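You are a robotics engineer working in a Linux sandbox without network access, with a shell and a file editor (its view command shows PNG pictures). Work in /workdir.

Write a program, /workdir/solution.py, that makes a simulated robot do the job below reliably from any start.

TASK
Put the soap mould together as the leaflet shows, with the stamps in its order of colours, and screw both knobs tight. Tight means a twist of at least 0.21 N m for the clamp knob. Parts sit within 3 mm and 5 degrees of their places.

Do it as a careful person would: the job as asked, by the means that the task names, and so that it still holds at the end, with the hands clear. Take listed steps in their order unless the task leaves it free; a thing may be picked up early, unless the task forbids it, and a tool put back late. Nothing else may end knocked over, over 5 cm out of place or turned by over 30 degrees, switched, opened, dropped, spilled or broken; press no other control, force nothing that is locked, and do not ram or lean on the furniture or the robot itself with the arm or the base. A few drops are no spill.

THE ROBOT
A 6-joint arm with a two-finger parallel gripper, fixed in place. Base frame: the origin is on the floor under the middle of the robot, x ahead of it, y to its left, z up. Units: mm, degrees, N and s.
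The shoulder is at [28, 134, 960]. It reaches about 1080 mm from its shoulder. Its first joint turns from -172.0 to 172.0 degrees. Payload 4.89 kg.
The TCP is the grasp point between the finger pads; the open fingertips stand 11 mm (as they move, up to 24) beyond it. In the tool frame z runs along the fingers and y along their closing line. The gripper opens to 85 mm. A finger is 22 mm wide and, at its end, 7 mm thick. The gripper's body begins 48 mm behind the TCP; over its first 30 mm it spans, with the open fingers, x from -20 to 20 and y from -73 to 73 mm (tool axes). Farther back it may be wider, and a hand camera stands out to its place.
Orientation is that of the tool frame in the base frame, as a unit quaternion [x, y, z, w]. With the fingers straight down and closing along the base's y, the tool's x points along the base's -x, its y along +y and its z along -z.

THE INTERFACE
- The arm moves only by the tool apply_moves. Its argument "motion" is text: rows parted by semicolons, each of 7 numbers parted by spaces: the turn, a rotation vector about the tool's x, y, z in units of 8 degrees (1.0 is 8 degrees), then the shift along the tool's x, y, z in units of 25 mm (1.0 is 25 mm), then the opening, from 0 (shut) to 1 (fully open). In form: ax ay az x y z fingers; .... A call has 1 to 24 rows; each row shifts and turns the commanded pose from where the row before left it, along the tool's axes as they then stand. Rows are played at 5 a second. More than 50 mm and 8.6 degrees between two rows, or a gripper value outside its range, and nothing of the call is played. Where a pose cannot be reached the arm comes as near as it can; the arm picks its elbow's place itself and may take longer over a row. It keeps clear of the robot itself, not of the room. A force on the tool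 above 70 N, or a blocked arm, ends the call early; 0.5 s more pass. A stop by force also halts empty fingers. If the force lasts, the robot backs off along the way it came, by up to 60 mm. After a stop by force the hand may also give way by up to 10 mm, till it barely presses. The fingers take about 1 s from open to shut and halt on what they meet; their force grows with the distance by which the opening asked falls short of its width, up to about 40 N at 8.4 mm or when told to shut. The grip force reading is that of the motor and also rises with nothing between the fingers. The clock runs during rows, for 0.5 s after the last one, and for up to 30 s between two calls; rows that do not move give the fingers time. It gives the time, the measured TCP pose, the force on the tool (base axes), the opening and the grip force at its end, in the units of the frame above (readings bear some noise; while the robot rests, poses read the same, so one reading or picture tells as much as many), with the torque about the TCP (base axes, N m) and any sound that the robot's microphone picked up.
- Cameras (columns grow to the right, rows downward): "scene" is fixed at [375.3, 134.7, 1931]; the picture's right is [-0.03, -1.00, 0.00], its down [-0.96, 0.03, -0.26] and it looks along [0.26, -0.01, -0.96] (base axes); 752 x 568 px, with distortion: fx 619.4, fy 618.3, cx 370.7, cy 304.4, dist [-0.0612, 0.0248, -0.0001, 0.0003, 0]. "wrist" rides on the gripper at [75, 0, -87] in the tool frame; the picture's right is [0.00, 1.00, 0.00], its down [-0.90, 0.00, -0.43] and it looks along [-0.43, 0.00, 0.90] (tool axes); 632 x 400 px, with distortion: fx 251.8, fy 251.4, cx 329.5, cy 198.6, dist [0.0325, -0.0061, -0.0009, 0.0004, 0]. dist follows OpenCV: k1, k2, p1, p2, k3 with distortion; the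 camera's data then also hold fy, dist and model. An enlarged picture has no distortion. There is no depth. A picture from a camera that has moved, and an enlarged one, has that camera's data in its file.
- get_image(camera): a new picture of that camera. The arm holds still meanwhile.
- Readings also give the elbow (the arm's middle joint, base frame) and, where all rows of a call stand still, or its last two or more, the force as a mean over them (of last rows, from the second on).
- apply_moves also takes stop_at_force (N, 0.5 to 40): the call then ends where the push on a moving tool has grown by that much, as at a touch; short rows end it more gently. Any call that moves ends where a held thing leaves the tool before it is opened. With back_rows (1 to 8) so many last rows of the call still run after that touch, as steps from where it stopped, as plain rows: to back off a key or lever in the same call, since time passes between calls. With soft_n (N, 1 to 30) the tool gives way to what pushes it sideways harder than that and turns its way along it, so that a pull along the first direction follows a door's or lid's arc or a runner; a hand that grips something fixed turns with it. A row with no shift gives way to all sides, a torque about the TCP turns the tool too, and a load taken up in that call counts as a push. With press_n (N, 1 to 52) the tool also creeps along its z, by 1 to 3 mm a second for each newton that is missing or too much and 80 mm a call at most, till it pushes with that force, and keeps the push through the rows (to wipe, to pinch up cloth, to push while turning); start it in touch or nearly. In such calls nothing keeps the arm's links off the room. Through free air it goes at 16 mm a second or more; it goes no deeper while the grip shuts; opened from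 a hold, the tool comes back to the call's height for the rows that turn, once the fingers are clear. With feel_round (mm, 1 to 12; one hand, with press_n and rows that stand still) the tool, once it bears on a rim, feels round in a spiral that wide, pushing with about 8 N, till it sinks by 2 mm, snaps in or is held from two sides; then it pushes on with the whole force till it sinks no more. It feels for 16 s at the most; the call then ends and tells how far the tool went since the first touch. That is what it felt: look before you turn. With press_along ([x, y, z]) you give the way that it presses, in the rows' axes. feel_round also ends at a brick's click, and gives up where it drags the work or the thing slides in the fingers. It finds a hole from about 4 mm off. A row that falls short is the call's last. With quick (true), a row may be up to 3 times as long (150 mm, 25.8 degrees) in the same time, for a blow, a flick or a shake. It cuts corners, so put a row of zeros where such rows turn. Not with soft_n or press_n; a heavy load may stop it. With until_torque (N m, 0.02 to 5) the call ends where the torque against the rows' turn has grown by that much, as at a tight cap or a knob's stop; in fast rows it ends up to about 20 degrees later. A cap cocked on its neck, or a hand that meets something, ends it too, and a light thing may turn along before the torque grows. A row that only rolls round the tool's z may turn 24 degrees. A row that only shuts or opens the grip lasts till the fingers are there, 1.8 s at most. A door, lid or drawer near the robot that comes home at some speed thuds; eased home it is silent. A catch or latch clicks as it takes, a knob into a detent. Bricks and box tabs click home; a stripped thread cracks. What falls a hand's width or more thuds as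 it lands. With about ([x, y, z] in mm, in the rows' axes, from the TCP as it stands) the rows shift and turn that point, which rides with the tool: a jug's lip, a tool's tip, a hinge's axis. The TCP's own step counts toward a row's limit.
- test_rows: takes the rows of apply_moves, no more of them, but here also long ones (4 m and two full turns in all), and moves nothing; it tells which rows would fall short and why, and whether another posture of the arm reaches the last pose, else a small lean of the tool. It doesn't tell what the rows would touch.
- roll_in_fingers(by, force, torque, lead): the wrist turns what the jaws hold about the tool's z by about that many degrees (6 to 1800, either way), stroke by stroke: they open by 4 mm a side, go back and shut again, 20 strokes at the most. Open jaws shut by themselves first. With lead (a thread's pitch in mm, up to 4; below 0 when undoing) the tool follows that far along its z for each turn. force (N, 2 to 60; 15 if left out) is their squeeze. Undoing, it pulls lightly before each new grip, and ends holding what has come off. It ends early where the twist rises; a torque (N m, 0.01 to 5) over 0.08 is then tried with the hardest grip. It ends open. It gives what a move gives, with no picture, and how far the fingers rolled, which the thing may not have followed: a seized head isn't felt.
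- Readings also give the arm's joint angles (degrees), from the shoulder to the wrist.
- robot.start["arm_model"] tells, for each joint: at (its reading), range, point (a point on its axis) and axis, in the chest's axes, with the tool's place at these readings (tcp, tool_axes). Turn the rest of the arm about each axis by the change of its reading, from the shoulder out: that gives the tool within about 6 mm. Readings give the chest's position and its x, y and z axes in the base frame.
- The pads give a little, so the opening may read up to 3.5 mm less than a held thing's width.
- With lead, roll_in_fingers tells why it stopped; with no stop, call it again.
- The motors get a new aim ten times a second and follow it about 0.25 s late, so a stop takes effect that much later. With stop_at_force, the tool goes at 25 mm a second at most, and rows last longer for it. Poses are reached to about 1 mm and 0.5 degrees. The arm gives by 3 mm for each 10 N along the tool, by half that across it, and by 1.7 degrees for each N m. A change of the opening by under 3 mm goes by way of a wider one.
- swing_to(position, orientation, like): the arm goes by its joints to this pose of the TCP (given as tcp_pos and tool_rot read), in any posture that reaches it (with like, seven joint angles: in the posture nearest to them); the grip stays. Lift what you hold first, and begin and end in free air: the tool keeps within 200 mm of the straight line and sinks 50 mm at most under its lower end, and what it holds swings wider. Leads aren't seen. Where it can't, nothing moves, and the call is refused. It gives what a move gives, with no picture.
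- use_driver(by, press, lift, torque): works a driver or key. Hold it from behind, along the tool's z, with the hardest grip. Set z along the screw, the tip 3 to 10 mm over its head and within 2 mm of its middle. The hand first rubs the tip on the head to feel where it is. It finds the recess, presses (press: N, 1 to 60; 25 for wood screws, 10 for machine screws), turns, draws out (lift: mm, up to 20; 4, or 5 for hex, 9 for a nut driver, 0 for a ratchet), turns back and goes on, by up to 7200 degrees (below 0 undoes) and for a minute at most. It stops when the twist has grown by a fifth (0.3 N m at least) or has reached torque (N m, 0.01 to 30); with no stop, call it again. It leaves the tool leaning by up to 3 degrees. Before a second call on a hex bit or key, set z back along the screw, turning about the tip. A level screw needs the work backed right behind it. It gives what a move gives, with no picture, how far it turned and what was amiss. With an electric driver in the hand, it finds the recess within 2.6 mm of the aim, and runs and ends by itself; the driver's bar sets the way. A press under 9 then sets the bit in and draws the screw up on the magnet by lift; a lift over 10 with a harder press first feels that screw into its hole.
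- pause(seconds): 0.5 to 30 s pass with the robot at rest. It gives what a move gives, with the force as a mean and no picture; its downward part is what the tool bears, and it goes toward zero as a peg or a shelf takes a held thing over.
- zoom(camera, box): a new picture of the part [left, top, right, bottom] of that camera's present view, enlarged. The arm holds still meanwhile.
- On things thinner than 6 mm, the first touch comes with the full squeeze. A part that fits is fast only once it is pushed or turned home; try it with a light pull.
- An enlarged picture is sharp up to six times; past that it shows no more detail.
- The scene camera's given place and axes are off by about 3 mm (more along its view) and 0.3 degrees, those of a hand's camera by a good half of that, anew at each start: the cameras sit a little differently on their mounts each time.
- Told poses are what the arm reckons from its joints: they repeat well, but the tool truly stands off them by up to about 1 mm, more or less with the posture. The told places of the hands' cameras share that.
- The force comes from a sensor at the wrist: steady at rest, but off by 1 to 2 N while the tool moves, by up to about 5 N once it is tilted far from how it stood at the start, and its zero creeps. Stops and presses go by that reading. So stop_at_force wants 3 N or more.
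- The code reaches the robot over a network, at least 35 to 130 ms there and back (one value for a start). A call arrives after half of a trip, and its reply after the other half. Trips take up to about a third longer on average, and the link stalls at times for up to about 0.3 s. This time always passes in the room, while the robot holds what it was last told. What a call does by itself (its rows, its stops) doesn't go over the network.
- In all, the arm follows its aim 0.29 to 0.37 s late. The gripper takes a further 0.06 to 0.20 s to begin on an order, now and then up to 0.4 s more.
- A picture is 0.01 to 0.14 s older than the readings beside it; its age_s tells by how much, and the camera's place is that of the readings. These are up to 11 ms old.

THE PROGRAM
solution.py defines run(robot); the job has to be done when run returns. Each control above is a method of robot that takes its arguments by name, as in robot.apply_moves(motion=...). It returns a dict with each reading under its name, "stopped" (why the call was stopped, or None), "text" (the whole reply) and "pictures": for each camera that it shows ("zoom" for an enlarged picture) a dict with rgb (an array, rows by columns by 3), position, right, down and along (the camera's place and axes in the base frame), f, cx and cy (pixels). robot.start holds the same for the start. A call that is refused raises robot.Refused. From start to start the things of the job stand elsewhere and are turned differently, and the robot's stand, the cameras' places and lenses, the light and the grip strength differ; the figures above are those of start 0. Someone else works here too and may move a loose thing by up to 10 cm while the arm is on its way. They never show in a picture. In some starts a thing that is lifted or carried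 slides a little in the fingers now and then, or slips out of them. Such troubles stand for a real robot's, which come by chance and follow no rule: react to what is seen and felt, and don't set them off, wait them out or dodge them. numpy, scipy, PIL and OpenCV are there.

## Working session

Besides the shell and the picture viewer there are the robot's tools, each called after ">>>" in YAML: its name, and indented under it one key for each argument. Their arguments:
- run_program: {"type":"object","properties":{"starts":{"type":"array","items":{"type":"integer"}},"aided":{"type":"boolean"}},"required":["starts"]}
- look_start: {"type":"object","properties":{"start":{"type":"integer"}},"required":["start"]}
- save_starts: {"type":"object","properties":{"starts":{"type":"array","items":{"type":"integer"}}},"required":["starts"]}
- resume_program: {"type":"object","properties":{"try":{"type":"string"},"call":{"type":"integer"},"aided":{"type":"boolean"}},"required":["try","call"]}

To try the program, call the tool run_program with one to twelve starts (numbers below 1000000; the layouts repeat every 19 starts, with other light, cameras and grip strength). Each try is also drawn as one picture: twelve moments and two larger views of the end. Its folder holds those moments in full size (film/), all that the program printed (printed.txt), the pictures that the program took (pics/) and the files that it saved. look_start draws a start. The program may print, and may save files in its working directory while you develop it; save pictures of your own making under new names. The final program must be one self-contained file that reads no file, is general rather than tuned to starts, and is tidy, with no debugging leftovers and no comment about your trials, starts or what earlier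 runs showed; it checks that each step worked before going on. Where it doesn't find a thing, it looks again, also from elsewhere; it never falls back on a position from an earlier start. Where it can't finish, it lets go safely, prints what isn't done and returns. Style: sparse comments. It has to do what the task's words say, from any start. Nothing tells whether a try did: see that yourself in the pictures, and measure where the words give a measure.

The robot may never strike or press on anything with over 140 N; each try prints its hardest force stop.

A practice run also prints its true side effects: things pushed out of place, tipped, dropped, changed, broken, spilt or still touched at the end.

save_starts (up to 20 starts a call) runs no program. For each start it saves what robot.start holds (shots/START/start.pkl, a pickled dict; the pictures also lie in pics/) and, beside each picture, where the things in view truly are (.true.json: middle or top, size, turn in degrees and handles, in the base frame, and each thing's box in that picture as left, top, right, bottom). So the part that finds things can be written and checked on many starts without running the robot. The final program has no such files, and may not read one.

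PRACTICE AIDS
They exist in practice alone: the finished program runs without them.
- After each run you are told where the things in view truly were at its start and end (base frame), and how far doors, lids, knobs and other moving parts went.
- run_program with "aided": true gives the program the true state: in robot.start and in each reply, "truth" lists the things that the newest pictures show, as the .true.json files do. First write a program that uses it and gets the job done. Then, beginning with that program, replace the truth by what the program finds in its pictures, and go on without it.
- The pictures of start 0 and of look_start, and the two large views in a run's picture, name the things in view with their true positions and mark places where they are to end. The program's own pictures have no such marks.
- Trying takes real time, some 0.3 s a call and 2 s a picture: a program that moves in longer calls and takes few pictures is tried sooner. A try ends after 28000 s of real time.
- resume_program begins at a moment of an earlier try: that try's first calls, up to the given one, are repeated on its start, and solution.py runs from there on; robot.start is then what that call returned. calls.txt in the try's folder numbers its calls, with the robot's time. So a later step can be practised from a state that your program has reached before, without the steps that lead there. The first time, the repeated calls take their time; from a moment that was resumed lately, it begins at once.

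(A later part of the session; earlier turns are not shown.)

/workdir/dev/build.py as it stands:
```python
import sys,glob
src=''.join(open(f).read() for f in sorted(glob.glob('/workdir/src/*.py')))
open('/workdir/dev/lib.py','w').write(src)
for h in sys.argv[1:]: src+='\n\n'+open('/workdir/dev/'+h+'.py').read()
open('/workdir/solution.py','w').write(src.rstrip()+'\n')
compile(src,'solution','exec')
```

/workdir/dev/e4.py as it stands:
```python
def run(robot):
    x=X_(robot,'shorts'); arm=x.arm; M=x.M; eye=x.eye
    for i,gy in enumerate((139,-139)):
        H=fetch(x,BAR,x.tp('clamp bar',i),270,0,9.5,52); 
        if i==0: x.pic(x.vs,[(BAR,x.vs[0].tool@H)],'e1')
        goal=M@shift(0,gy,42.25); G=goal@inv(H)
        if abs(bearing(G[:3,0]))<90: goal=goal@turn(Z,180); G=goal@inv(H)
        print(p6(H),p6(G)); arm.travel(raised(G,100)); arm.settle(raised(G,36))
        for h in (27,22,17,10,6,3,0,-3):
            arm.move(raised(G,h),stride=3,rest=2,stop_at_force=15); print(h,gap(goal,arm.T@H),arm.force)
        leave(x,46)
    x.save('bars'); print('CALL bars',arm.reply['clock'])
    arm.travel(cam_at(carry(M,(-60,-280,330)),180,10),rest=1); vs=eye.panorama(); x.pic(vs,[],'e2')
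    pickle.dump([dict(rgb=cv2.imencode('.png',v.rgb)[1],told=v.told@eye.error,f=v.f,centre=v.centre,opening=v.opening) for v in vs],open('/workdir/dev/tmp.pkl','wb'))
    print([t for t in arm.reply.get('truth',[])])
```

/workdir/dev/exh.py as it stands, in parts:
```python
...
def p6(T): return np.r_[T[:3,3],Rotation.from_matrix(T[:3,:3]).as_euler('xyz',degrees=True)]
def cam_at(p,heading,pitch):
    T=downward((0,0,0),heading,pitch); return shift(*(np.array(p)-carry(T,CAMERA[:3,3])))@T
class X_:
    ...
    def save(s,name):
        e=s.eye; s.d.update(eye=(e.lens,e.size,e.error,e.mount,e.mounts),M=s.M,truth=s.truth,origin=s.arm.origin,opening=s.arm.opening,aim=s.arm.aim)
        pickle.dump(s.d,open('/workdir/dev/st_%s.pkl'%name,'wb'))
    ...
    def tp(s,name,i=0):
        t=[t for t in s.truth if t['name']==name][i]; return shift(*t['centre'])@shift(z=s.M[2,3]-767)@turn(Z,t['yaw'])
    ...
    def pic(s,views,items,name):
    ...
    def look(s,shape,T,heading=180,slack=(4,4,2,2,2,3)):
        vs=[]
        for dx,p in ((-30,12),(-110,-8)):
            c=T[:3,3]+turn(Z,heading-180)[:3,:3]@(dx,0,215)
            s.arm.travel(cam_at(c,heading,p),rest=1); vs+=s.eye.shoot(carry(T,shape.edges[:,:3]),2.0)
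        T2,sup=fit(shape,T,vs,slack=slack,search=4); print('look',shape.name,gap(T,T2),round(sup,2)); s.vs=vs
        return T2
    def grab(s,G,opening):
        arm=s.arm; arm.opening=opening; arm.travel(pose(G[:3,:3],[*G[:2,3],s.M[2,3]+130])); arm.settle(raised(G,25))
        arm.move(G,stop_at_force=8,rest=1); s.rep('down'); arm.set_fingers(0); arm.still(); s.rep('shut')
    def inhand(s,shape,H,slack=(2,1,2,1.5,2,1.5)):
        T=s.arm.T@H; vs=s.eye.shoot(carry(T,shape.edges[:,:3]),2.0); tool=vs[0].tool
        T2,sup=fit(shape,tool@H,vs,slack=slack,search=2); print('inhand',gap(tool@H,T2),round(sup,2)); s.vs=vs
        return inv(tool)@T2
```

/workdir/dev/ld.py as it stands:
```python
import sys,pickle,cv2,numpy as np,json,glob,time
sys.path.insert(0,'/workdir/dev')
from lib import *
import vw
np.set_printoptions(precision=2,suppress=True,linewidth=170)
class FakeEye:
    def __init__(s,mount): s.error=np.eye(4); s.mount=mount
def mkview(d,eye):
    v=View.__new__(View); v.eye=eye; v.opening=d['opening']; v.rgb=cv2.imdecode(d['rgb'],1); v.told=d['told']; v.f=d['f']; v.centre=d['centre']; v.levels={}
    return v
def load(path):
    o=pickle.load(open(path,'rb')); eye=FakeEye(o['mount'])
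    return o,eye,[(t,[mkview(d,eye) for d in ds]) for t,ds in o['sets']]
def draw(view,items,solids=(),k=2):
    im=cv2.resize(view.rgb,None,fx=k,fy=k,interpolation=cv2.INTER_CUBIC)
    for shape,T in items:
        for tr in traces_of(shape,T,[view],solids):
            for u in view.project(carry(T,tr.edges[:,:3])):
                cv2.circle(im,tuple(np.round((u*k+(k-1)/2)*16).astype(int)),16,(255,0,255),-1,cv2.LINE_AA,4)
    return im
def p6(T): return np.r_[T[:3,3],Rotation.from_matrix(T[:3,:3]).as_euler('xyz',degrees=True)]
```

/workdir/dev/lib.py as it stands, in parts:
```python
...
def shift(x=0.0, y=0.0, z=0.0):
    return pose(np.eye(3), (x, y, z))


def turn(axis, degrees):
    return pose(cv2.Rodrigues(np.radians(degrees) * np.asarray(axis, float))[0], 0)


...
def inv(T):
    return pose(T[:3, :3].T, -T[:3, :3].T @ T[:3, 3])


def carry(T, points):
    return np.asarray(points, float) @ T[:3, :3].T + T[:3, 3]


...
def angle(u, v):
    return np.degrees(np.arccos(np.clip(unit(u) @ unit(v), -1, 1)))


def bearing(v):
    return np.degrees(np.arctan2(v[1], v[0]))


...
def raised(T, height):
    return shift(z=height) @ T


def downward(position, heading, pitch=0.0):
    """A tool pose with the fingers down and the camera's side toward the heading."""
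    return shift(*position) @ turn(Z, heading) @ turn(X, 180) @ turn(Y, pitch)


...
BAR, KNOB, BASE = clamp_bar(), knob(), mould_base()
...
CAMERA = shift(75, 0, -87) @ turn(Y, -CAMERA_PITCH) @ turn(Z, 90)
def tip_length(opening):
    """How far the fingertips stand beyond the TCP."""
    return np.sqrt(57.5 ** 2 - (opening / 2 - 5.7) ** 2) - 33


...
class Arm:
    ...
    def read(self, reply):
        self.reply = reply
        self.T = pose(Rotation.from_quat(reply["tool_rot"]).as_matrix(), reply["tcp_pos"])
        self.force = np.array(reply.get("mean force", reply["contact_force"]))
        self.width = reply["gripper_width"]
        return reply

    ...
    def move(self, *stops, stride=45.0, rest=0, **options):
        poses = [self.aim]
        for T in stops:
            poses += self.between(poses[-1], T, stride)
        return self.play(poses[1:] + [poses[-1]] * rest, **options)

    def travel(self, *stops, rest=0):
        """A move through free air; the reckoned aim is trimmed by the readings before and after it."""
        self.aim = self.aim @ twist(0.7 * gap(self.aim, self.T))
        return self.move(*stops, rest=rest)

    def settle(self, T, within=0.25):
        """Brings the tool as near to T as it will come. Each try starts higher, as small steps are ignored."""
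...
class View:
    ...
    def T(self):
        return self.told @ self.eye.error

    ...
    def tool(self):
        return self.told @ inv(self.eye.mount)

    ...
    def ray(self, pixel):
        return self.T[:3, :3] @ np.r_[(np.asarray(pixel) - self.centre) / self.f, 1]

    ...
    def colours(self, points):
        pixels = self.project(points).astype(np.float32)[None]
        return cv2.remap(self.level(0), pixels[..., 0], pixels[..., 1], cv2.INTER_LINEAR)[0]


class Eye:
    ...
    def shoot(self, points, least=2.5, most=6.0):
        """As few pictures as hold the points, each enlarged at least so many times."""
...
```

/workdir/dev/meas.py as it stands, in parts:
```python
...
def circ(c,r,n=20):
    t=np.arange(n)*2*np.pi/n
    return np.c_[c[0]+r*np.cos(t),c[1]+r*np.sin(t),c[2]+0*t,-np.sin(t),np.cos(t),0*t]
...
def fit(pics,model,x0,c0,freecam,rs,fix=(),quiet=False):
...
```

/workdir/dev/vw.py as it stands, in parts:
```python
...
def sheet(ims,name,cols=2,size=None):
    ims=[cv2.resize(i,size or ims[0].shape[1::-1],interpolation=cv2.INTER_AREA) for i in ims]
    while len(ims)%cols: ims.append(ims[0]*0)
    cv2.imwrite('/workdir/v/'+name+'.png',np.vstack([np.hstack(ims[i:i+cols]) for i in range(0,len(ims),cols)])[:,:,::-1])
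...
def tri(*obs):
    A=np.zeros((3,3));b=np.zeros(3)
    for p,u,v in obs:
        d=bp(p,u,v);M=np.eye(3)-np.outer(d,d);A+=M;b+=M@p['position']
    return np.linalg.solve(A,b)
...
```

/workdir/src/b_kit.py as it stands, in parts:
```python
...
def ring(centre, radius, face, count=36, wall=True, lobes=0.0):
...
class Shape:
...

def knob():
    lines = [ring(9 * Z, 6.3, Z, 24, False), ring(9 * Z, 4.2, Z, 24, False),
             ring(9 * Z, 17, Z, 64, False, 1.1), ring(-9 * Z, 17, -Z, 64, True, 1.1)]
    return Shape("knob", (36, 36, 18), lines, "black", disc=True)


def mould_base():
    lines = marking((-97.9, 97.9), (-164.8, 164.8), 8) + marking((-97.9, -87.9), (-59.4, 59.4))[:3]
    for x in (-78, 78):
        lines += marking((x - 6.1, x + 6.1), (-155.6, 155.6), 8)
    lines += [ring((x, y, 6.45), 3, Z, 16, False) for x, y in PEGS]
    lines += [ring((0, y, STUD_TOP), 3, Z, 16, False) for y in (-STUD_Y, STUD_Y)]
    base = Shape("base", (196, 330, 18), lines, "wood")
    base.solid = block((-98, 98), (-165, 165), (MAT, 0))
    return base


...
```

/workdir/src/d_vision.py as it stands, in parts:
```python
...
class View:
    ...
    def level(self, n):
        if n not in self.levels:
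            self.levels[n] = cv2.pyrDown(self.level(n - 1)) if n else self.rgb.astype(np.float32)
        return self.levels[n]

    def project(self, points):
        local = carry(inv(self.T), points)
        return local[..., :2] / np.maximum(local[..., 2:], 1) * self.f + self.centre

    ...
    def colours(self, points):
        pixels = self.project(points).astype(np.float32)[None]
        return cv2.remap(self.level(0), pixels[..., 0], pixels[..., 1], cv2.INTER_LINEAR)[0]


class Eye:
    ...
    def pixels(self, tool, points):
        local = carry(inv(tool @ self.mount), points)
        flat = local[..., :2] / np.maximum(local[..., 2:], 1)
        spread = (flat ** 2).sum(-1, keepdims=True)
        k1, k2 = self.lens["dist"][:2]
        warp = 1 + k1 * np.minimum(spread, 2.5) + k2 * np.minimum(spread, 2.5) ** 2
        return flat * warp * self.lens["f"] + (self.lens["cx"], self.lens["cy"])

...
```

View /workdir/v/e2.png

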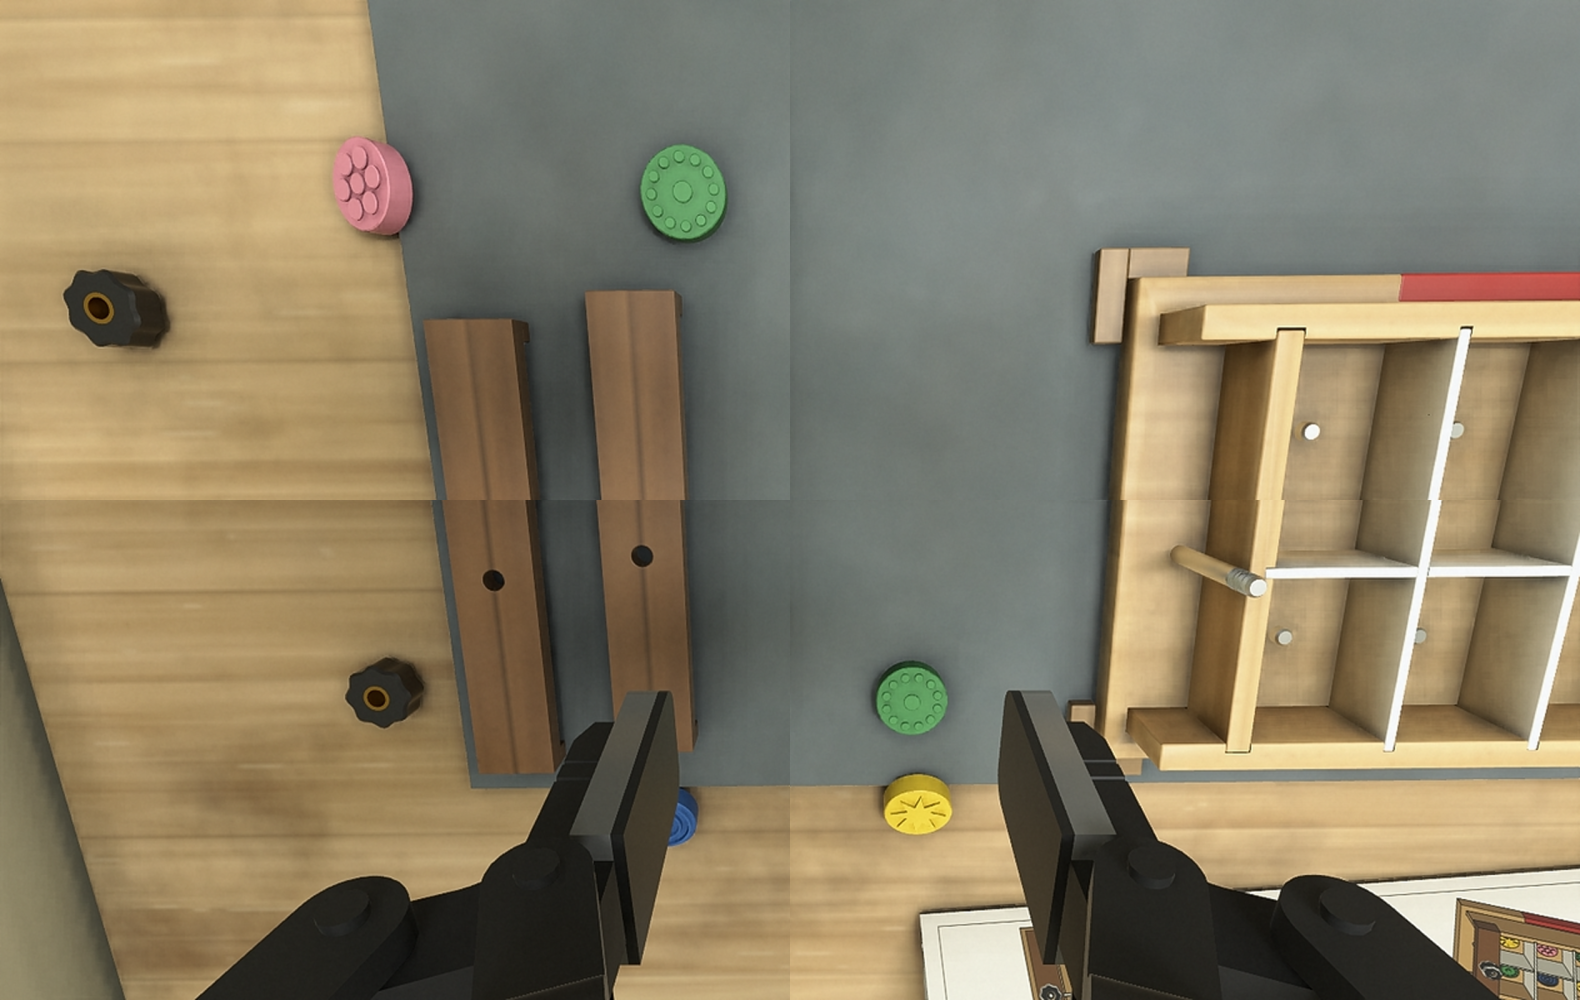

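```bash
cd /workdir; cat > /tmp/a.py <<'E'
from ld import *
eye=FakeEye(CAMERA); vs=[mkview(d,eye) for d in pickle.load(open('/workdir/dev/tmp.pkl','rb'))]
for i,u in ((0,(97,307)),(2,(376,198))):
    r=vs[i].ray(np.array(u)*.8); o=vs[i].T[:3,3]; print(o+r*(760-o[2])/r[2])
E
./py /tmp/a.py
python - <<'E'
s=open('/workdir/dev/e4.py').read()
s=s.replace("x.tp('clamp bar',i),270","x.tp('clamp bar',i)@turn(Z,90),180")
s=s[:s.index("    arm.travel(cam_at")]
s+='''    eyes=[]
    for p in KN:
        ds=[]
        for c,h,pt in (((0,0,190),180,25.5),((-120,0,170),180,-10),((0,140,150),90,-10)):
            arm.travel(cam_at(np.array(p)+c,h,pt),rest=1); ds+=eye.shoot(np.array(p)+np.array([(a,b,z) for a in(-25,25) for b in (-25,25) for z in (-22,5)]))
        eyes.append([dict(rgb=cv2.imencode('.png',v.rgb)[1],told=v.told@eye.error,f=v.f,centre=v.centre,opening=v.opening) for v in ds])
    pickle.dump(eyes,open('/workdir/dev/tmp2.pkl','wb')); x.save('bars')
'''
open('/workdir/dev/e4.py','w').write(s)
E
```

```text
[ 522.15 -448.07  760.  ]
[ 679.42 -357.73  760.  ]
```

```bash
cd /workdir; sed -i '1i KN=[(522,-448,760),(679,-358,760)]' dev/e4.py; python dev/build.py exh exi e4
```

```text
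(no output)
```

>>> resume_program:
  try: "012_start10"
  call: 257

```text
start 10: the program ran to its end; ended at 537 s after 80 calls; force stops 0; side effects: none; picture: runs/014_start10/film.png
truly, at the start (base frame, mm): mould side middle [467.0, 125.0, 771.0], turned -90.0 degrees; mould end middle [555.0, 340.0, 769.0], turned 0.0 degrees; clamp bar middle [615.0, -225.0, 759.0], turned -90.0 degrees; mould side middle [415.0, 125.0, 771.0], turned -90.0 degrees; mould end middle [555.0, 384.0, 769.0], turned 0.0 degrees; clamp bar middle [615.0, -291.0, 759.0], turned -90.0 degrees; long divider middle [555.0, 427.0, 769.0], turned 0.0 degrees; short divider middle [555.0, 466.0, 769.0], turned 0.0 degrees; short divider middle [555.0, 505.0, 769.0], turned 0.0 degrees; short divider middle [555.0, 544.0, 769.0], turned 0.0 degrees; flower stamp middle [362.0, -140.0, 751.0], turned -2.0 degrees; star stamp middle [364.0, 99.0, 752.0], turned 98.0 degrees; ring stamp middle [363.0, -211.0, 751.0], turned -37.0 degrees; pearl stamp middle [685.0, -130.0, 755.0], turned 75.0 degrees; ring stamp middle [749.0, -227.0, 751.0], turned 45.0 degrees; pearl stamp middle [483.0, -203.0, 755.0], turned -27.0 degrees
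truly, at the end (base frame, mm): mould side middle [693.0, 126.0, 784.0], turned 90.0 degrees; clamp bar middle [615.0, 264.0, 809.0], turned -90.0 degrees; mould side middle [537.0, 126.0, 784.0], turned -90.0 degrees; mould end middle [615.0, 3.0, 787.0], turned 0.0 degrees; clamp bar middle [624.0, -218.0, 759.0], turned -91.0 degrees; long divider middle [615.0, 126.0, 787.0], turned 90.0 degrees; short divider middle [615.0, 186.0, 787.0], turned 0.0 degrees; short divider middle [615.0, 126.0, 787.0], turned 0.0 degrees; short divider middle [615.0, 66.0, 787.0], turned 0.0 degrees; flower stamp middle [362.0, -140.0, 751.0], turned -2.0 degrees; star stamp middle [364.0, 99.0, 752.0], turned 98.0 degrees; pearl stamp middle [685.0, -130.0, 755.0], turned 75.0 degrees; ring stamp middle [750.0, -227.0, 751.0], turned 45.0 degrees; pearl stamp middle [483.0, -203.0, 755.0], turned -26.0 degrees; flower stamp middle [478.0, -331.0, 753.0], turned -20.0 degrees; star stamp middle [744.0, -126.0, 752.0], turned 129.0 degrees
look clamp bar [-1.53  0.26  0.57  0.16  0.   -0.12] 1.0
down tcp [   1.38 -350.43   15.72] lag [ 0.43  0.55 -0.3   0.    0.23 -0.22] F [ 0.2  0.8 -0.1] Mo [-0.1, 0.03, 0.01] w 51.9 0.1 None []
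shut tcp [   1.38 -350.43   15.82] lag [ 0.43  0.55 -0.2   0.    0.23 -0.22] F [0.07 0.63 0.38] Mo [-0.07, 0.15, 0.01] w 36.1 24.7 None []
inhand [ 0.45 -0.31  0.16 -0.14  0.08 -0.18] 1.0
[   0.07    0.25   23.06 -179.98   -0.31  179.96] [ 613.8   263.89  831.43 -179.99    0.13  179.82]
27 [ 0.46 -0.02 28.07 -0.1   0.36  0.18] [-1.34  0.39  2.34]
22 [ 0.43 -0.13 22.07 -0.1   0.24  0.18] [-0.17  0.42 -0.19]
17 [ 0.35  0.07 16.97 -0.1   0.24  0.18] [ 0.    0.36 -0.02]
10 [ 0.17  0.17 10.17 -0.1   0.24  0.18] [-0.53  0.96  0.5 ]
6 [ 0.38  0.07  6.07 -0.1   0.24  0.18] [-1.21  1.26  0.59]
3 [ 0.28 -0.02  3.87 -0.33  0.01  0.18] [-1.45  1.41  0.41]
0 [ 0.54 -0.07  1.07 -0.22  0.13  0.18] [-1.59  2.01  1.53]
-3 [ 0.64  0.07  0.47 -0.1  -0.1   0.18] [-3.15  1.    7.55]
look clamp bar [-1.48  0.2   0.33  0.04 -0.1  -0.15] 1.0
down tcp [   1.23 -415.13   16.02] lag [ 0.07 -0.8   0.24 -0.   -0.57  0.03] F [-0.2  0.8  0.5] Mo [-0.1, -0.01, 0.02] w 51.9 0.0 None []
shut tcp [   1.23 -415.13   16.12] lag [ 0.07 -0.8   0.34 -0.   -0.57  0.03] F [-0.17  0.69  0.2 ] Mo [-0.09, 0.0, 0.02] w 0.0 20.7 None []
inhand [ 1.63  4.04 -2.96 -0.79 -2.82  0.4 ] 0.88
[ -1.82   3.25  26.7  179.24   3.49 179.62] [612.98 -17.46 835.07 179.26  -3.68 179.52]
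27 [-0.6  -0.02 26.72 -0.18 -0.12 -0.07] [0.06 0.65 0.39]
22 [-0.39  0.02 23.81 -0.3  -0.12 -0.07] [-2.75 -0.82  6.05]
17 [-0.44  0.13 23.73 -0.07 -0.24 -0.07] [-4.8   1.27 17.55]
10 [ 0.27 -0.32 23.84  0.05 -0.47 -0.08] [-0.4  0.8  3.5]
6 [ 0.43 -0.27 23.83 -0.07 -0.58 -0.07] [0.2 0.5 1.8]
3 [ 0.41 -0.32 23.82 -0.18  0.11 -0.18] [ 0.9 -0.4  0.9]
0 [ 0.26 -0.28 23.81 -0.3  -0.24 -0.07] [0.3 0.5 1.2]
-3 [ 0.22 -0.12 23.84  0.04 -0.12 -0.19] [0.4 0.7 1.1]
CALL bars 517.4
```

```bash
cd /workdir; tail -1 runs/014_start10/calls.txt; cat > /tmp/a.py <<'E'
from ld import *
import meas
eye=FakeEye(CAMERA); S=[[mkview(d,eye) for d in ds] for ds in pickle.load(open('/workdir/dev/tmp2.pkl','rb'))]
vw.sheet([v.rgb for vs in S for v in vs],'s1',3,(560,354))
E
./py /tmp/a.py
```

```text
337 536.7 s zoom
```

View /workdir/v/s1.png

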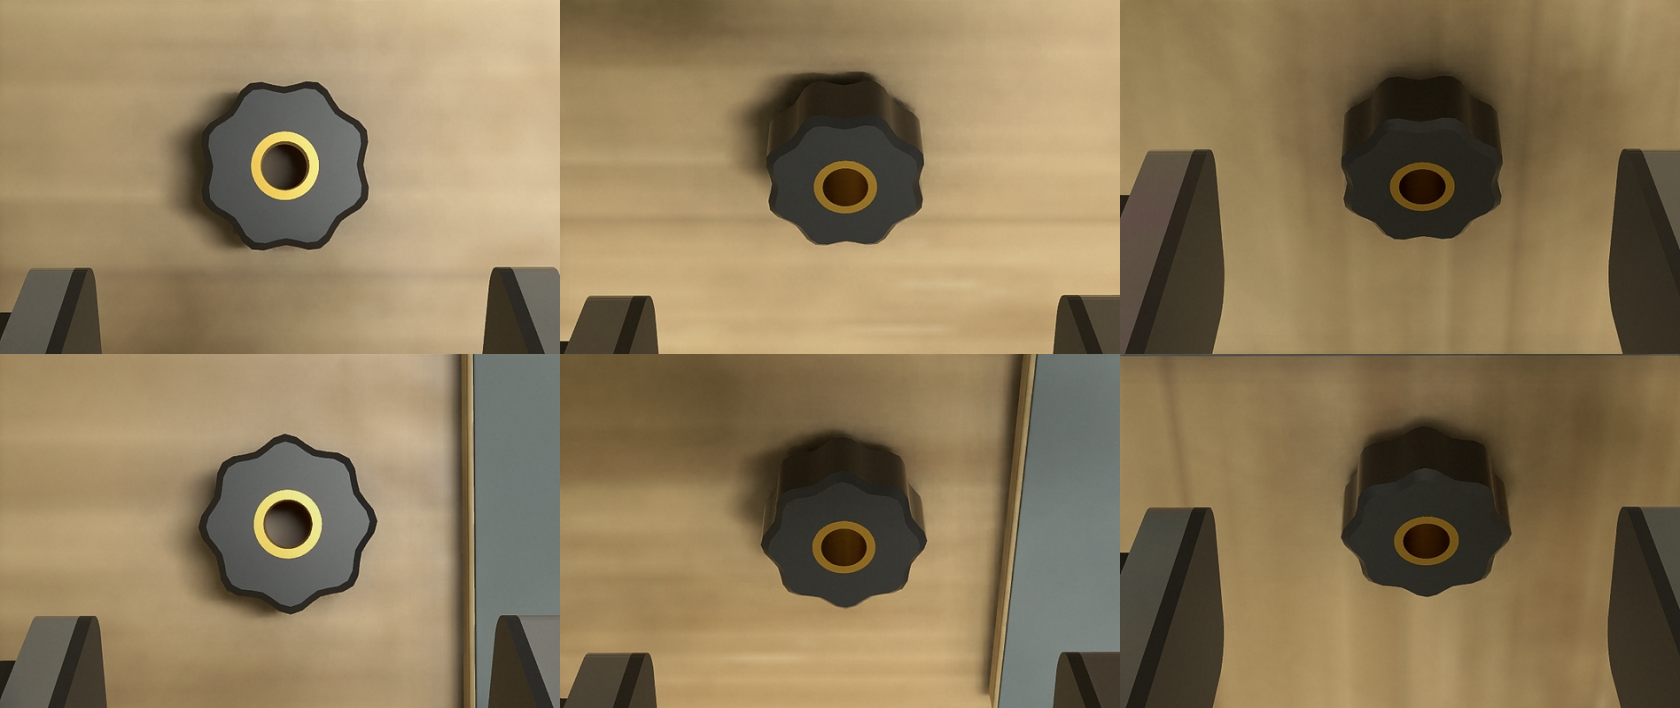

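```bash
cd /workdir; cat > /tmp/a.py <<'E'
from ld import *
import meas
eye=FakeEye(CAMERA); S=[[mkview(d,eye) for d in ds] for ds in pickle.load(open('/workdir/dev/tmp2.pkl','rb'))]
def topic(v): return dict(rgb=v.rgb,position=v.T[:3,3],right=v.T[:3,0],down=v.T[:3,1],along=v.T[:3,2],f=v.f,cx=v.centre[0],cy=v.centre[1])
out=[]
for vs,p,yaw in zip(S,((522,-448),(679,-358)),(22.5,0)):
    P=[topic(v) for v in vs]; c=vw.tri(*[(q,u*632/560,w*632/560) for q,(u,w) in zip(P,((285,166),(285,187),(302,187)) if yaw else ((288,170),(284,193),(306,187)))]); print(c)
    r,_,ims=meas.fit(P,lambda d:np.vstack([meas.circ((0,0,0),d['r1'],30),meas.circ((0,0,0),d['r2'],30)]),dict(x=c[0],y=c[1],z=c[2],yaw=0,r1=6.5,r2=4.4),np.zeros(7),[],(.8,.5,.3),fix=('yaw',))
    v=vs[0]; t=np.arange(0,360,.5); rr=np.arange(12,20,.05)
    pts=np.array([r['x'],r['y'],r['z']-1.2])+rr[None,:,None]*np.c_[np.cos(np.radians(t)),np.sin(np.radians(t)),0*t][:,None]
    g=v.colours(pts.reshape(-1,3)).reshape(len(t),len(rr),3)[...,0]; e=rr[np.argmax(np.diff(ndimage.gaussian_filter1d(g,3,axis=1),axis=1),1)]
    F=np.fft.rfft(e)/len(e); print('mean',F[0].real,'8',2*abs(F[8]),np.degrees(-np.angle(F[8]))/8,'16',2*abs(F[16]),e.min(),e.max())
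    T=shift(r['x'],r['y'],r['z']-9)@turn(Z,np.degrees(-np.angle(F[8]))/8)
    out+=[draw(v,[(KNOB,T)])[100:700,330:930] for v in vs]
vw.sheet(out,'s1',3)
E
./py /tmp/a.py; ls runs/014_start10/pics | head -30
```

```text
[ 522.33 -448.74  758.83]
{'x': 522.14, 'y': -448.7, 'z': 758.14, 'yaw': 0.0, 'r1': 6.04, 'r2': 4.33} [0. 0. 0. 0. 0. 0. 0.] med 0.252 185
300_zoom.json
300_zoom.png
301_zoom.json
301_zoom.png
303_zoom.json
303_zoom.png
304_zoom.json
304_zoom.png
316_zoom.json
316_zoom.png
317_zoom.json
317_zoom.png
336_zoom.json
336_zoom.png
337_zoom.json
337_zoom.png
339_zoom.json
339_zoom.png
340_zoom.json
340_zoom.png
352_zoom.json
352_zoom.png
353_zoom.json
353_zoom.png
372_zoom.json
372_zoom.png
374_zoom.json
374_zoom.png
376_zoom.json
376_zoom.pngTraceback (most recent call last):
  File "/tmp/a.py", line 11, in <module>
    g=v.colours(pts.reshape(-1,3)).reshape(len(t),len(rr),3)[...,0]; e=rr[np.argmax(np.diff(ndimage.gaussian_filter1d(g,3,axis=1),axis=1),1)]
      ~~~~~~~~~^^^^^^^^^^^^^^^^^^^
  File "/workdir/dev/lib.py", line 459, in colours
    return cv2.remap(self.level(0), pixels[..., 0], pixels[..., 1], cv2.INTER_LINEAR)[0]
           ~~~~~~~~~^^^^^^^^^^^^^^^^^^^^^^^^^^^^^^^^^^^^^^^^^^^^^^^^^^^^^^^^^^^^^^^^^
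cv2.error: OpenCV(4.12.0) /io/opencv/modules/imgproc/src/imgwarp.cpp:1713: error: (-215:Assertion failed) dst.cols < SHRT_MAX && dst.rows < SHRT_MAX && src.cols < SHRT_MAX && src.rows < SHRT_MAX in function 'remap'
```

View /workdir/v/s1.png

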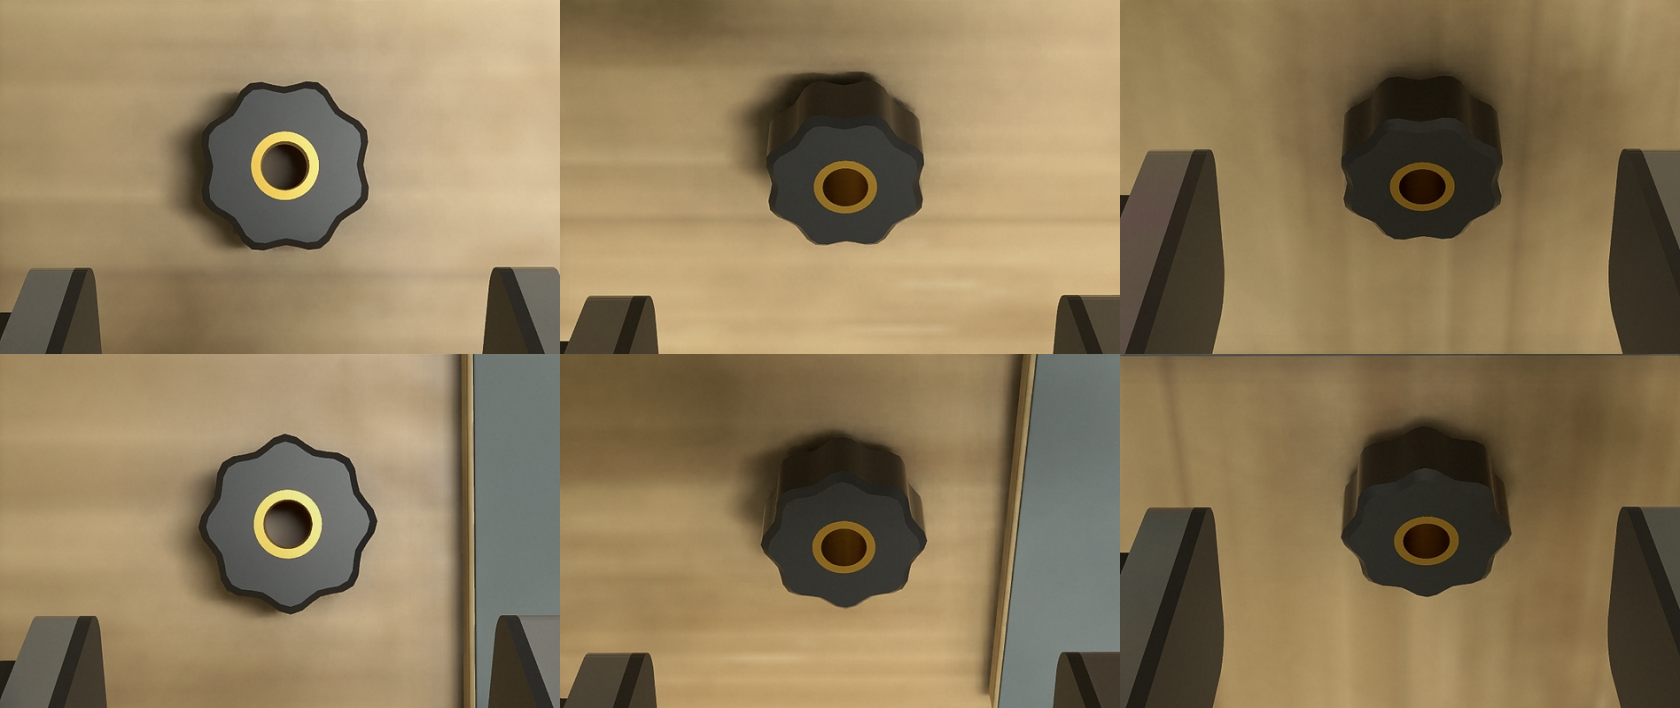

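```bash
cd /workdir; python - <<'E'
s=open('src/d_vision.py').read()
s=s.replace('''        pixels = self.project(points).astype(np.float32)[None]
        return cv2.remap(self.level(0), pixels[..., 0], pixels[..., 1], cv2.INTER_LINEAR)[0]''','''        pixels = self.project(points).astype(np.float32)
        grid = pixels.reshape(len(pixels), -1, 2)
        return cv2.remap(self.level(0), grid[..., 0], grid[..., 1], cv2.INTER_LINEAR).reshape(*pixels.shape[:-1], 3)''')
open('src/d_vision.py','w').write(s)
E
python dev/build.py; sed -i 's/v.colours(pts.reshape(-1,3))/v.colours(pts)/; s/^vw.sheet(out/out+=[cv2.imread("runs\/014_start10\/pics\/%d_zoom.png"%i)[:,:,::-1] for i in (340,352,353)]\nvw.sheet(out/' /tmp/a.py; sed -i "s/'s1',3)/'s1',3,(450,450))/" /tmp/a.py; ./py /tmp/a.py
```

```text
[ 522.33 -448.74  758.83]
{'x': 522.14, 'y': -448.7, 'z': 758.14, 'yaw': 0.0, 'r1': 6.04, 'r2': 4.33} [0. 0. 0. 0. 0. 0. 0.] med 0.252 185
mean 15.250902777777826 8 0.5416468419277953 22.315612872607534 16 0.03407501801692386 14.05000000000003 18.700000000000095
[ 680.29 -358.3   758.67]
{'x': 680.12, 'y': -358.57, 'z': 758.09, 'yaw': 0.0, 'r1': 6.03, 'r2': 4.34} [0. 0. 0. 0. 0. 0. 0.] med 0.493 185
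mean 15.040763888888932 8 0.8080978839071952 0.7587507787495146 16 0.08350700410378575 14.000000000000028 17.300000000000075
```

View /workdir/v/s1.png

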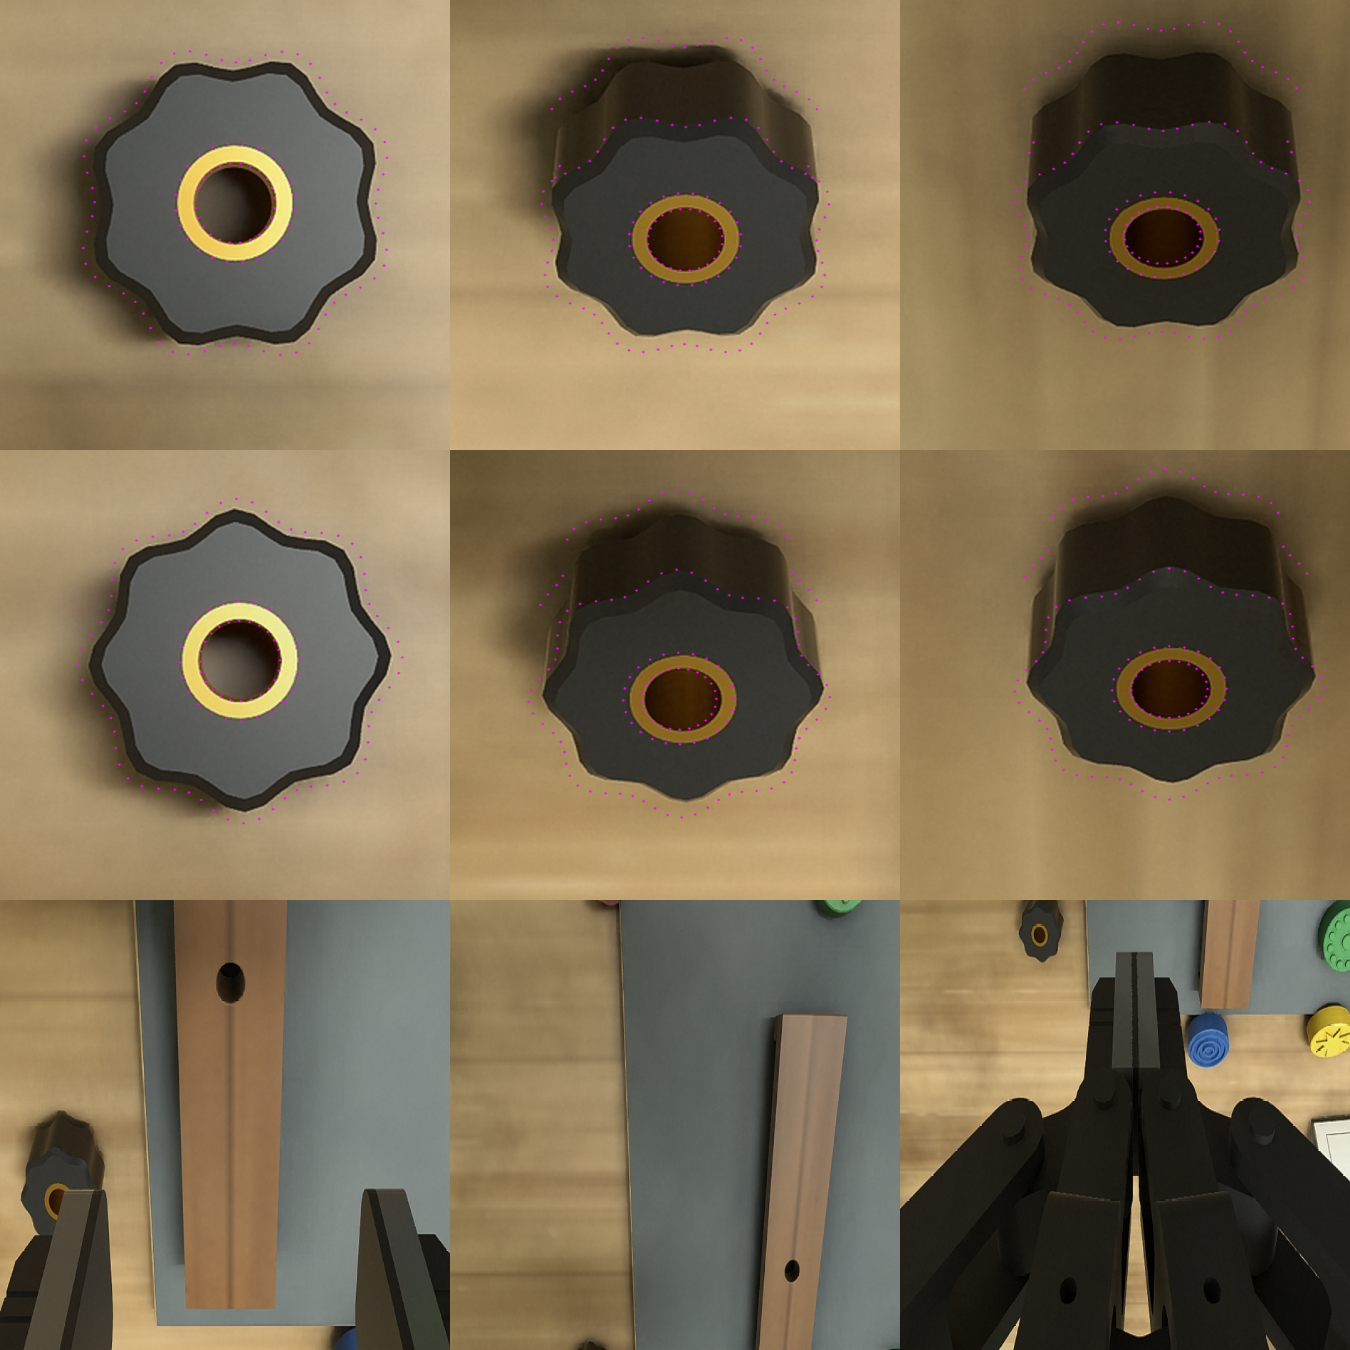

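```bash
cd /workdir; python - <<'E'
s=open('src/b_kit.py').read()
a=s.index("def knob():"); b=s.index("def mould_base")
s=s[:a]+'''def knob():
    lines = [ring(9 * Z, 6.05, Z, 24, False), ring(9 * Z, 4.3, Z, 24, False),
             ring(7.8 * Z, 15.9, Z, 64, False, 0.85), ring(-9 * Z, 15.9, -Z, 64, True, 0.85)]
    return Shape("knob", (32, 32, 18), lines, "black", disc=True)


'''+s[b:]
open('src/b_kit.py','w').write(s)
E
cat > dev/e5.py <<'E'
def run(robot):
    x=X_(robot,'bars'); arm=x.arm; M=x.M; eye=x.eye
    T=x.look(KNOB,shift(680,-358.5,749),slack=(3,3,2,2,2,8))
    h=bearing(T[:3,0])+22.5; h+=45*round((180-h)/45)
    G=downward(T[:3,3]+(0,0,-9+3+tip_length(30)),h); x.grab(G,46); H=inv(arm.T)@T
    arm.travel(raised(G,150),rest=1); H=x.inhand(KNOB,H); print(p6(H)); x.pic(x.vs,[(KNOB,x.vs[0].tool@H)],'e1')
    goal=M@shift(0,139,52+9); G=downward((0,0,0),180); G=shift(*(goal[:3,3]-(G@H)[:3,3]))@G
    arm.travel(raised(G,90)); arm.settle(raised(G,24))
    for h in (19,17,15,13,11,9,7):
        arm.move(raised(G,h),rest=2); print(h,carry(inv(goal),(arm.T@H)[:3,3]),arm.force)
        if arm.force[2]>5: break
    x.d['H']=H; x.save('knob'); print('CALL',arm.reply['clock'])
    for k in range(5):
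        t=time.time(); r=arm.read(robot.roll_in_fingers(by=900,force=25,torque=0.35,lead=1.25)); print(carry(inv(goal),(arm.T@H)[:3,3]),time.time()-t,'\n',r['stopped'],{k:v for k,v in r.items() if k not in ('text','pictures','stopped','elbow','chest position','chest axes','truth','tool_rot')})
        if r['stopped']: break
    print(r['text'])
    arm.aim=arm.T; arm.opening=arm.width; arm.travel(raised(arm.T,60),rest=1); x.pic(eye.shoot(carry(goal,[(-30,-30,0),(30,30,0),(30,-30,0),(-30,30,0)])),[(KNOB,goal)],'e2')
E
python dev/build.py exh exi e5
```

```text
(no output)
```

>>> resume_program:
  try: "014_start10"
  call: 337

```text
start 10: the program ran to its end; ended at 754 s after 31 calls; force stops 0; side effects: none; picture: runs/015_start10/film.png
truly, at the start (base frame, mm): mould side middle [467.0, 125.0, 771.0], turned -90.0 degrees; mould end middle [555.0, 340.0, 769.0], turned 0.0 degrees; clamp bar middle [615.0, -225.0, 759.0], turned -90.0 degrees; mould side middle [415.0, 125.0, 771.0], turned -90.0 degrees; mould end middle [555.0, 384.0, 769.0], turned 0.0 degrees; clamp bar middle [615.0, -291.0, 759.0], turned -90.0 degrees; long divider middle [555.0, 427.0, 769.0], turned 0.0 degrees; short divider middle [555.0, 466.0, 769.0], turned 0.0 degrees; short divider middle [555.0, 505.0, 769.0], turned 0.0 degrees; short divider middle [555.0, 544.0, 769.0], turned 0.0 degrees; flower stamp middle [362.0, -140.0, 751.0], turned -2.0 degrees; star stamp middle [364.0, 99.0, 752.0], turned 98.0 degrees; ring stamp middle [363.0, -211.0, 751.0], turned -37.0 degrees; pearl stamp middle [685.0, -130.0, 755.0], turned 75.0 degrees; ring stamp middle [749.0, -227.0, 751.0], turned 45.0 degrees; pearl stamp middle [483.0, -203.0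, 755.0], turned -27.0 degrees
truly, at the end (base frame, mm): mould side middle [693.0, 125.0, 784.0], turned 90.0 degrees; mould end middle [616.0, 248.0, 787.0], turned 180.0 degrees; clamp bar middle [616.0, 263.0, 809.0], turned -90.0 degrees; mould side middle [537.0, 125.0, 784.0], turned -90.0 degrees; mould end middle [615.0, 2.0, 787.0], turned 0.0 degrees; clamp bar middle [624.0, -218.0, 759.0], turned -91.0 degrees; long divider middle [616.0, 125.0, 787.0], turned 90.0 degrees; short divider middle [616.0, 185.0, 787.0], turned 0.0 degrees; short divider middle [615.0, 125.0, 787.0], turned 0.0 degrees; short divider middle [615.0, 65.0, 787.0], turned 0.0 degrees; flower stamp middle [362.0, -140.0, 751.0], turned -2.0 degrees; star stamp middle [363.0, 99.0, 751.0], turned 98.0 degrees; pearl stamp middle [685.0, -130.0, 755.0], turned 75.0 degrees; ring stamp middle [750.0, -227.0, 751.0], turned 45.0 degrees; pearl stamp middle [483.0, -203.0, 755.0], turned -27.0 degrees; star stamp middle [744.0, -126.0, 752.0], turned 130.0 degrees
look knob [-0.15  0.03  0.28 -0.84  0.97  1.49] 0.95
down tcp [  67.55 -483.67    1.04] lag [-0.06  0.27 -0.13 -0.23  0.04 -0.19] F [0.2 0.1 0.3] Mo [0.0, 0.03, 0.02] w 46.4 0.0 None []
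shut tcp [  67.55 -483.67    1.14] lag [-0.06  0.27 -0.03 -0.23  0.04  0.29] F [0.02 0.   0.53] Mo [-0.03, -0.02, 0.03] w 29.7 25.1 None []
inhand [ 0.17 -0.2   0.15  0.41 -0.23  0.06] 0.82
[ -0.28   0.21  17.57 179.81  -0.71 157.72]
19 [-0.36 -0.35 19.21] [ 0.41  0.42 -0.64]
17 [-0.45 -0.15 17.01] [ 0.35  0.29 -0.11]
15 [-0.65  0.05 15.71] [-0.45  1.17  1.79]
13 [-0.38 -0.02 13.11] [-1.01  2.41  0.37]
11 [-0.54  0.15 11.11] [ 0.13  1.03 -0.21]
9 [-0.43  0.15  8.81] [-1.7   2.52 -0.54]
7 [-0.43  0.15  8.81] [-1.47  0.49  4.09]
CALL 577.6
[2.25 0.23 5.92] 72.87280321121216 
 None {'clock': 644.7, 'tcp_pos': [615.8, 264.1, 850.6], 'contact_force': [-0.2, 0.6, 0.0], 'mean force': [0.03, 0.37, -0.24], 'moment': [-0.08, -0.03, 0.01], 'gripper_width': 44.9, 'gripper_force': 0.1, 'joint angles': [12.8, 27.2, 0.0, 101.6, 128.9, 90.0, 12.5], 'fingers rolled': 900.0, 'strokes': 7}
[1.72 0.19 2.42] 75.37916707992554 
 None {'clock': 712.3, 'tcp_pos': [615.3, 264.1, 847.1], 'contact_force': [0.3, 0.6, -0.6], 'mean force': [0.41, 0.59, -0.64], 'moment': [-0.08, 0.05, 0.0], 'gripper_width': 44.9, 'gripper_force': 0.0, 'joint angles': [12.9, 27.5, 0.0, 101.7, 129.2, 90.0, 12.3], 'fingers rolled': 900.0, 'strokes': 7}
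[1.87 0.05 1.22] 47.324116230010986 
 the twist at the wrist rose to the torque asked for {'clock': 752.3, 'tcp_pos': [615.3, 264.0, 845.9], 'contact_force': [0.5, 0.8, -0.1], 'mean force': [0.63, 0.71, -0.37], 'moment': [-0.1, 0.08, 0.0], 'gripper_width': 44.9, 'gripper_force': 0.0, 'joint angles': [12.9, 27.5, 0.0, 102.1, 130.0, 90.2, 13.4], 'fingers rolled': 408.0, 'strokes': 5}
clock: 752.3
tcp_pos: [615.3, 264.0, 845.9]
tool_rot: [0.004, 1.0, -0.001, 0.004]
contact_force: [0.5, 0.8, -0.1]
mean force: [0.63, 0.71, -0.37]
moment: [-0.1, 0.08, 0.0]
gripper_width: 44.9
gripper_force: 0.0
joint angles: [12.9, 27.5, 0.0, 102.1, 130.0, 90.2, 13.4]
elbow: [249.9, 50.9, 1337.1]
chest position: [-0.1, 0.0, 960.0]
chest axes: [[1.0, 0.0, 0.0], [0.0, 1.0, 0.0], [0.0, 0.0, 1.0]]
fingers rolled: 408.0
strokes: 5
stopped: the twist at the wrist rose to the torque asked for
```

```bash
cd /workdir; head -16 runs/015_start10/printed.txt | cut -c1-600; tail -14 runs/015_start10/calls.txt
```

```text
look knob [-0.15  0.03  0.28 -0.84  0.97  1.49] 0.95
down tcp [  67.55 -483.67    1.04] lag [-0.06  0.27 -0.13 -0.23  0.04 -0.19] F [0.2 0.1 0.3] Mo [0.0, 0.03, 0.02] w 46.4 0.0 None []
shut tcp [  67.55 -483.67    1.14] lag [-0.06  0.27 -0.03 -0.23  0.04  0.29] F [0.02 0.   0.53] Mo [-0.03, -0.02, 0.03] w 29.7 25.1 None []
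inhand [ 0.17 -0.2   0.15  0.41 -0.23  0.06] 0.82
[ -0.28   0.21  17.57 179.81  -0.71 157.72]
19 [-0.36 -0.35 19.21] [ 0.41  0.42 -0.64]
17 [-0.45 -0.15 17.01] [ 0.35  0.29 -0.11]
15 [-0.65  0.05 15.71] [-0.45  1.17  1.79]
13 [-0.38 -0.02 13.11] [-1.01  2.41  0.37]
11 [-0.54  0.15 11.11] [ 0.13  1.03 -0.21]
9 [-0.43  0.15  8.81] [-1.7   2.52 -0.54]
7 [-0.43  0.15  8.81] [-1.47  0.49  4.09]
CALL 577.6
[2.25 0.23 5.92] 72.87280321121216 
 None {'clock': 644.7, 'tcp_pos': [615.8, 264.1, 850.6], 'contact_force': [-0.2, 0.6, 0.0], 'mean force': [0.03, 0.37, -0.24], 'moment': [-0.08, -0.03, 0.01], 'gripper_width': 44.9, 'gripper_force': 0.1, 'joint angles': [12.8, 27.2, 0.0, 101.6, 128.9, 90.0, 12.5], 'fingers rolled': 900.0, 'strokes': 7}
[1.72 0.19 2.42] 75.37916707992554 
355 566.5 s apply_moves
356 568.1 s apply_moves
357 569.4 s apply_moves
358 570.8 s apply_moves
359 572.1 s apply_moves
360 573.5 s apply_moves
361 574.9 s apply_moves
362 576.3 s apply_moves
363 577.6 s apply_moves
364 644.7 s roll_in_fingers
365 712.3 s roll_in_fingers
366 752.3 s roll_in_fingers
367 753.6 s apply_moves
368 753.8 s zoom
```

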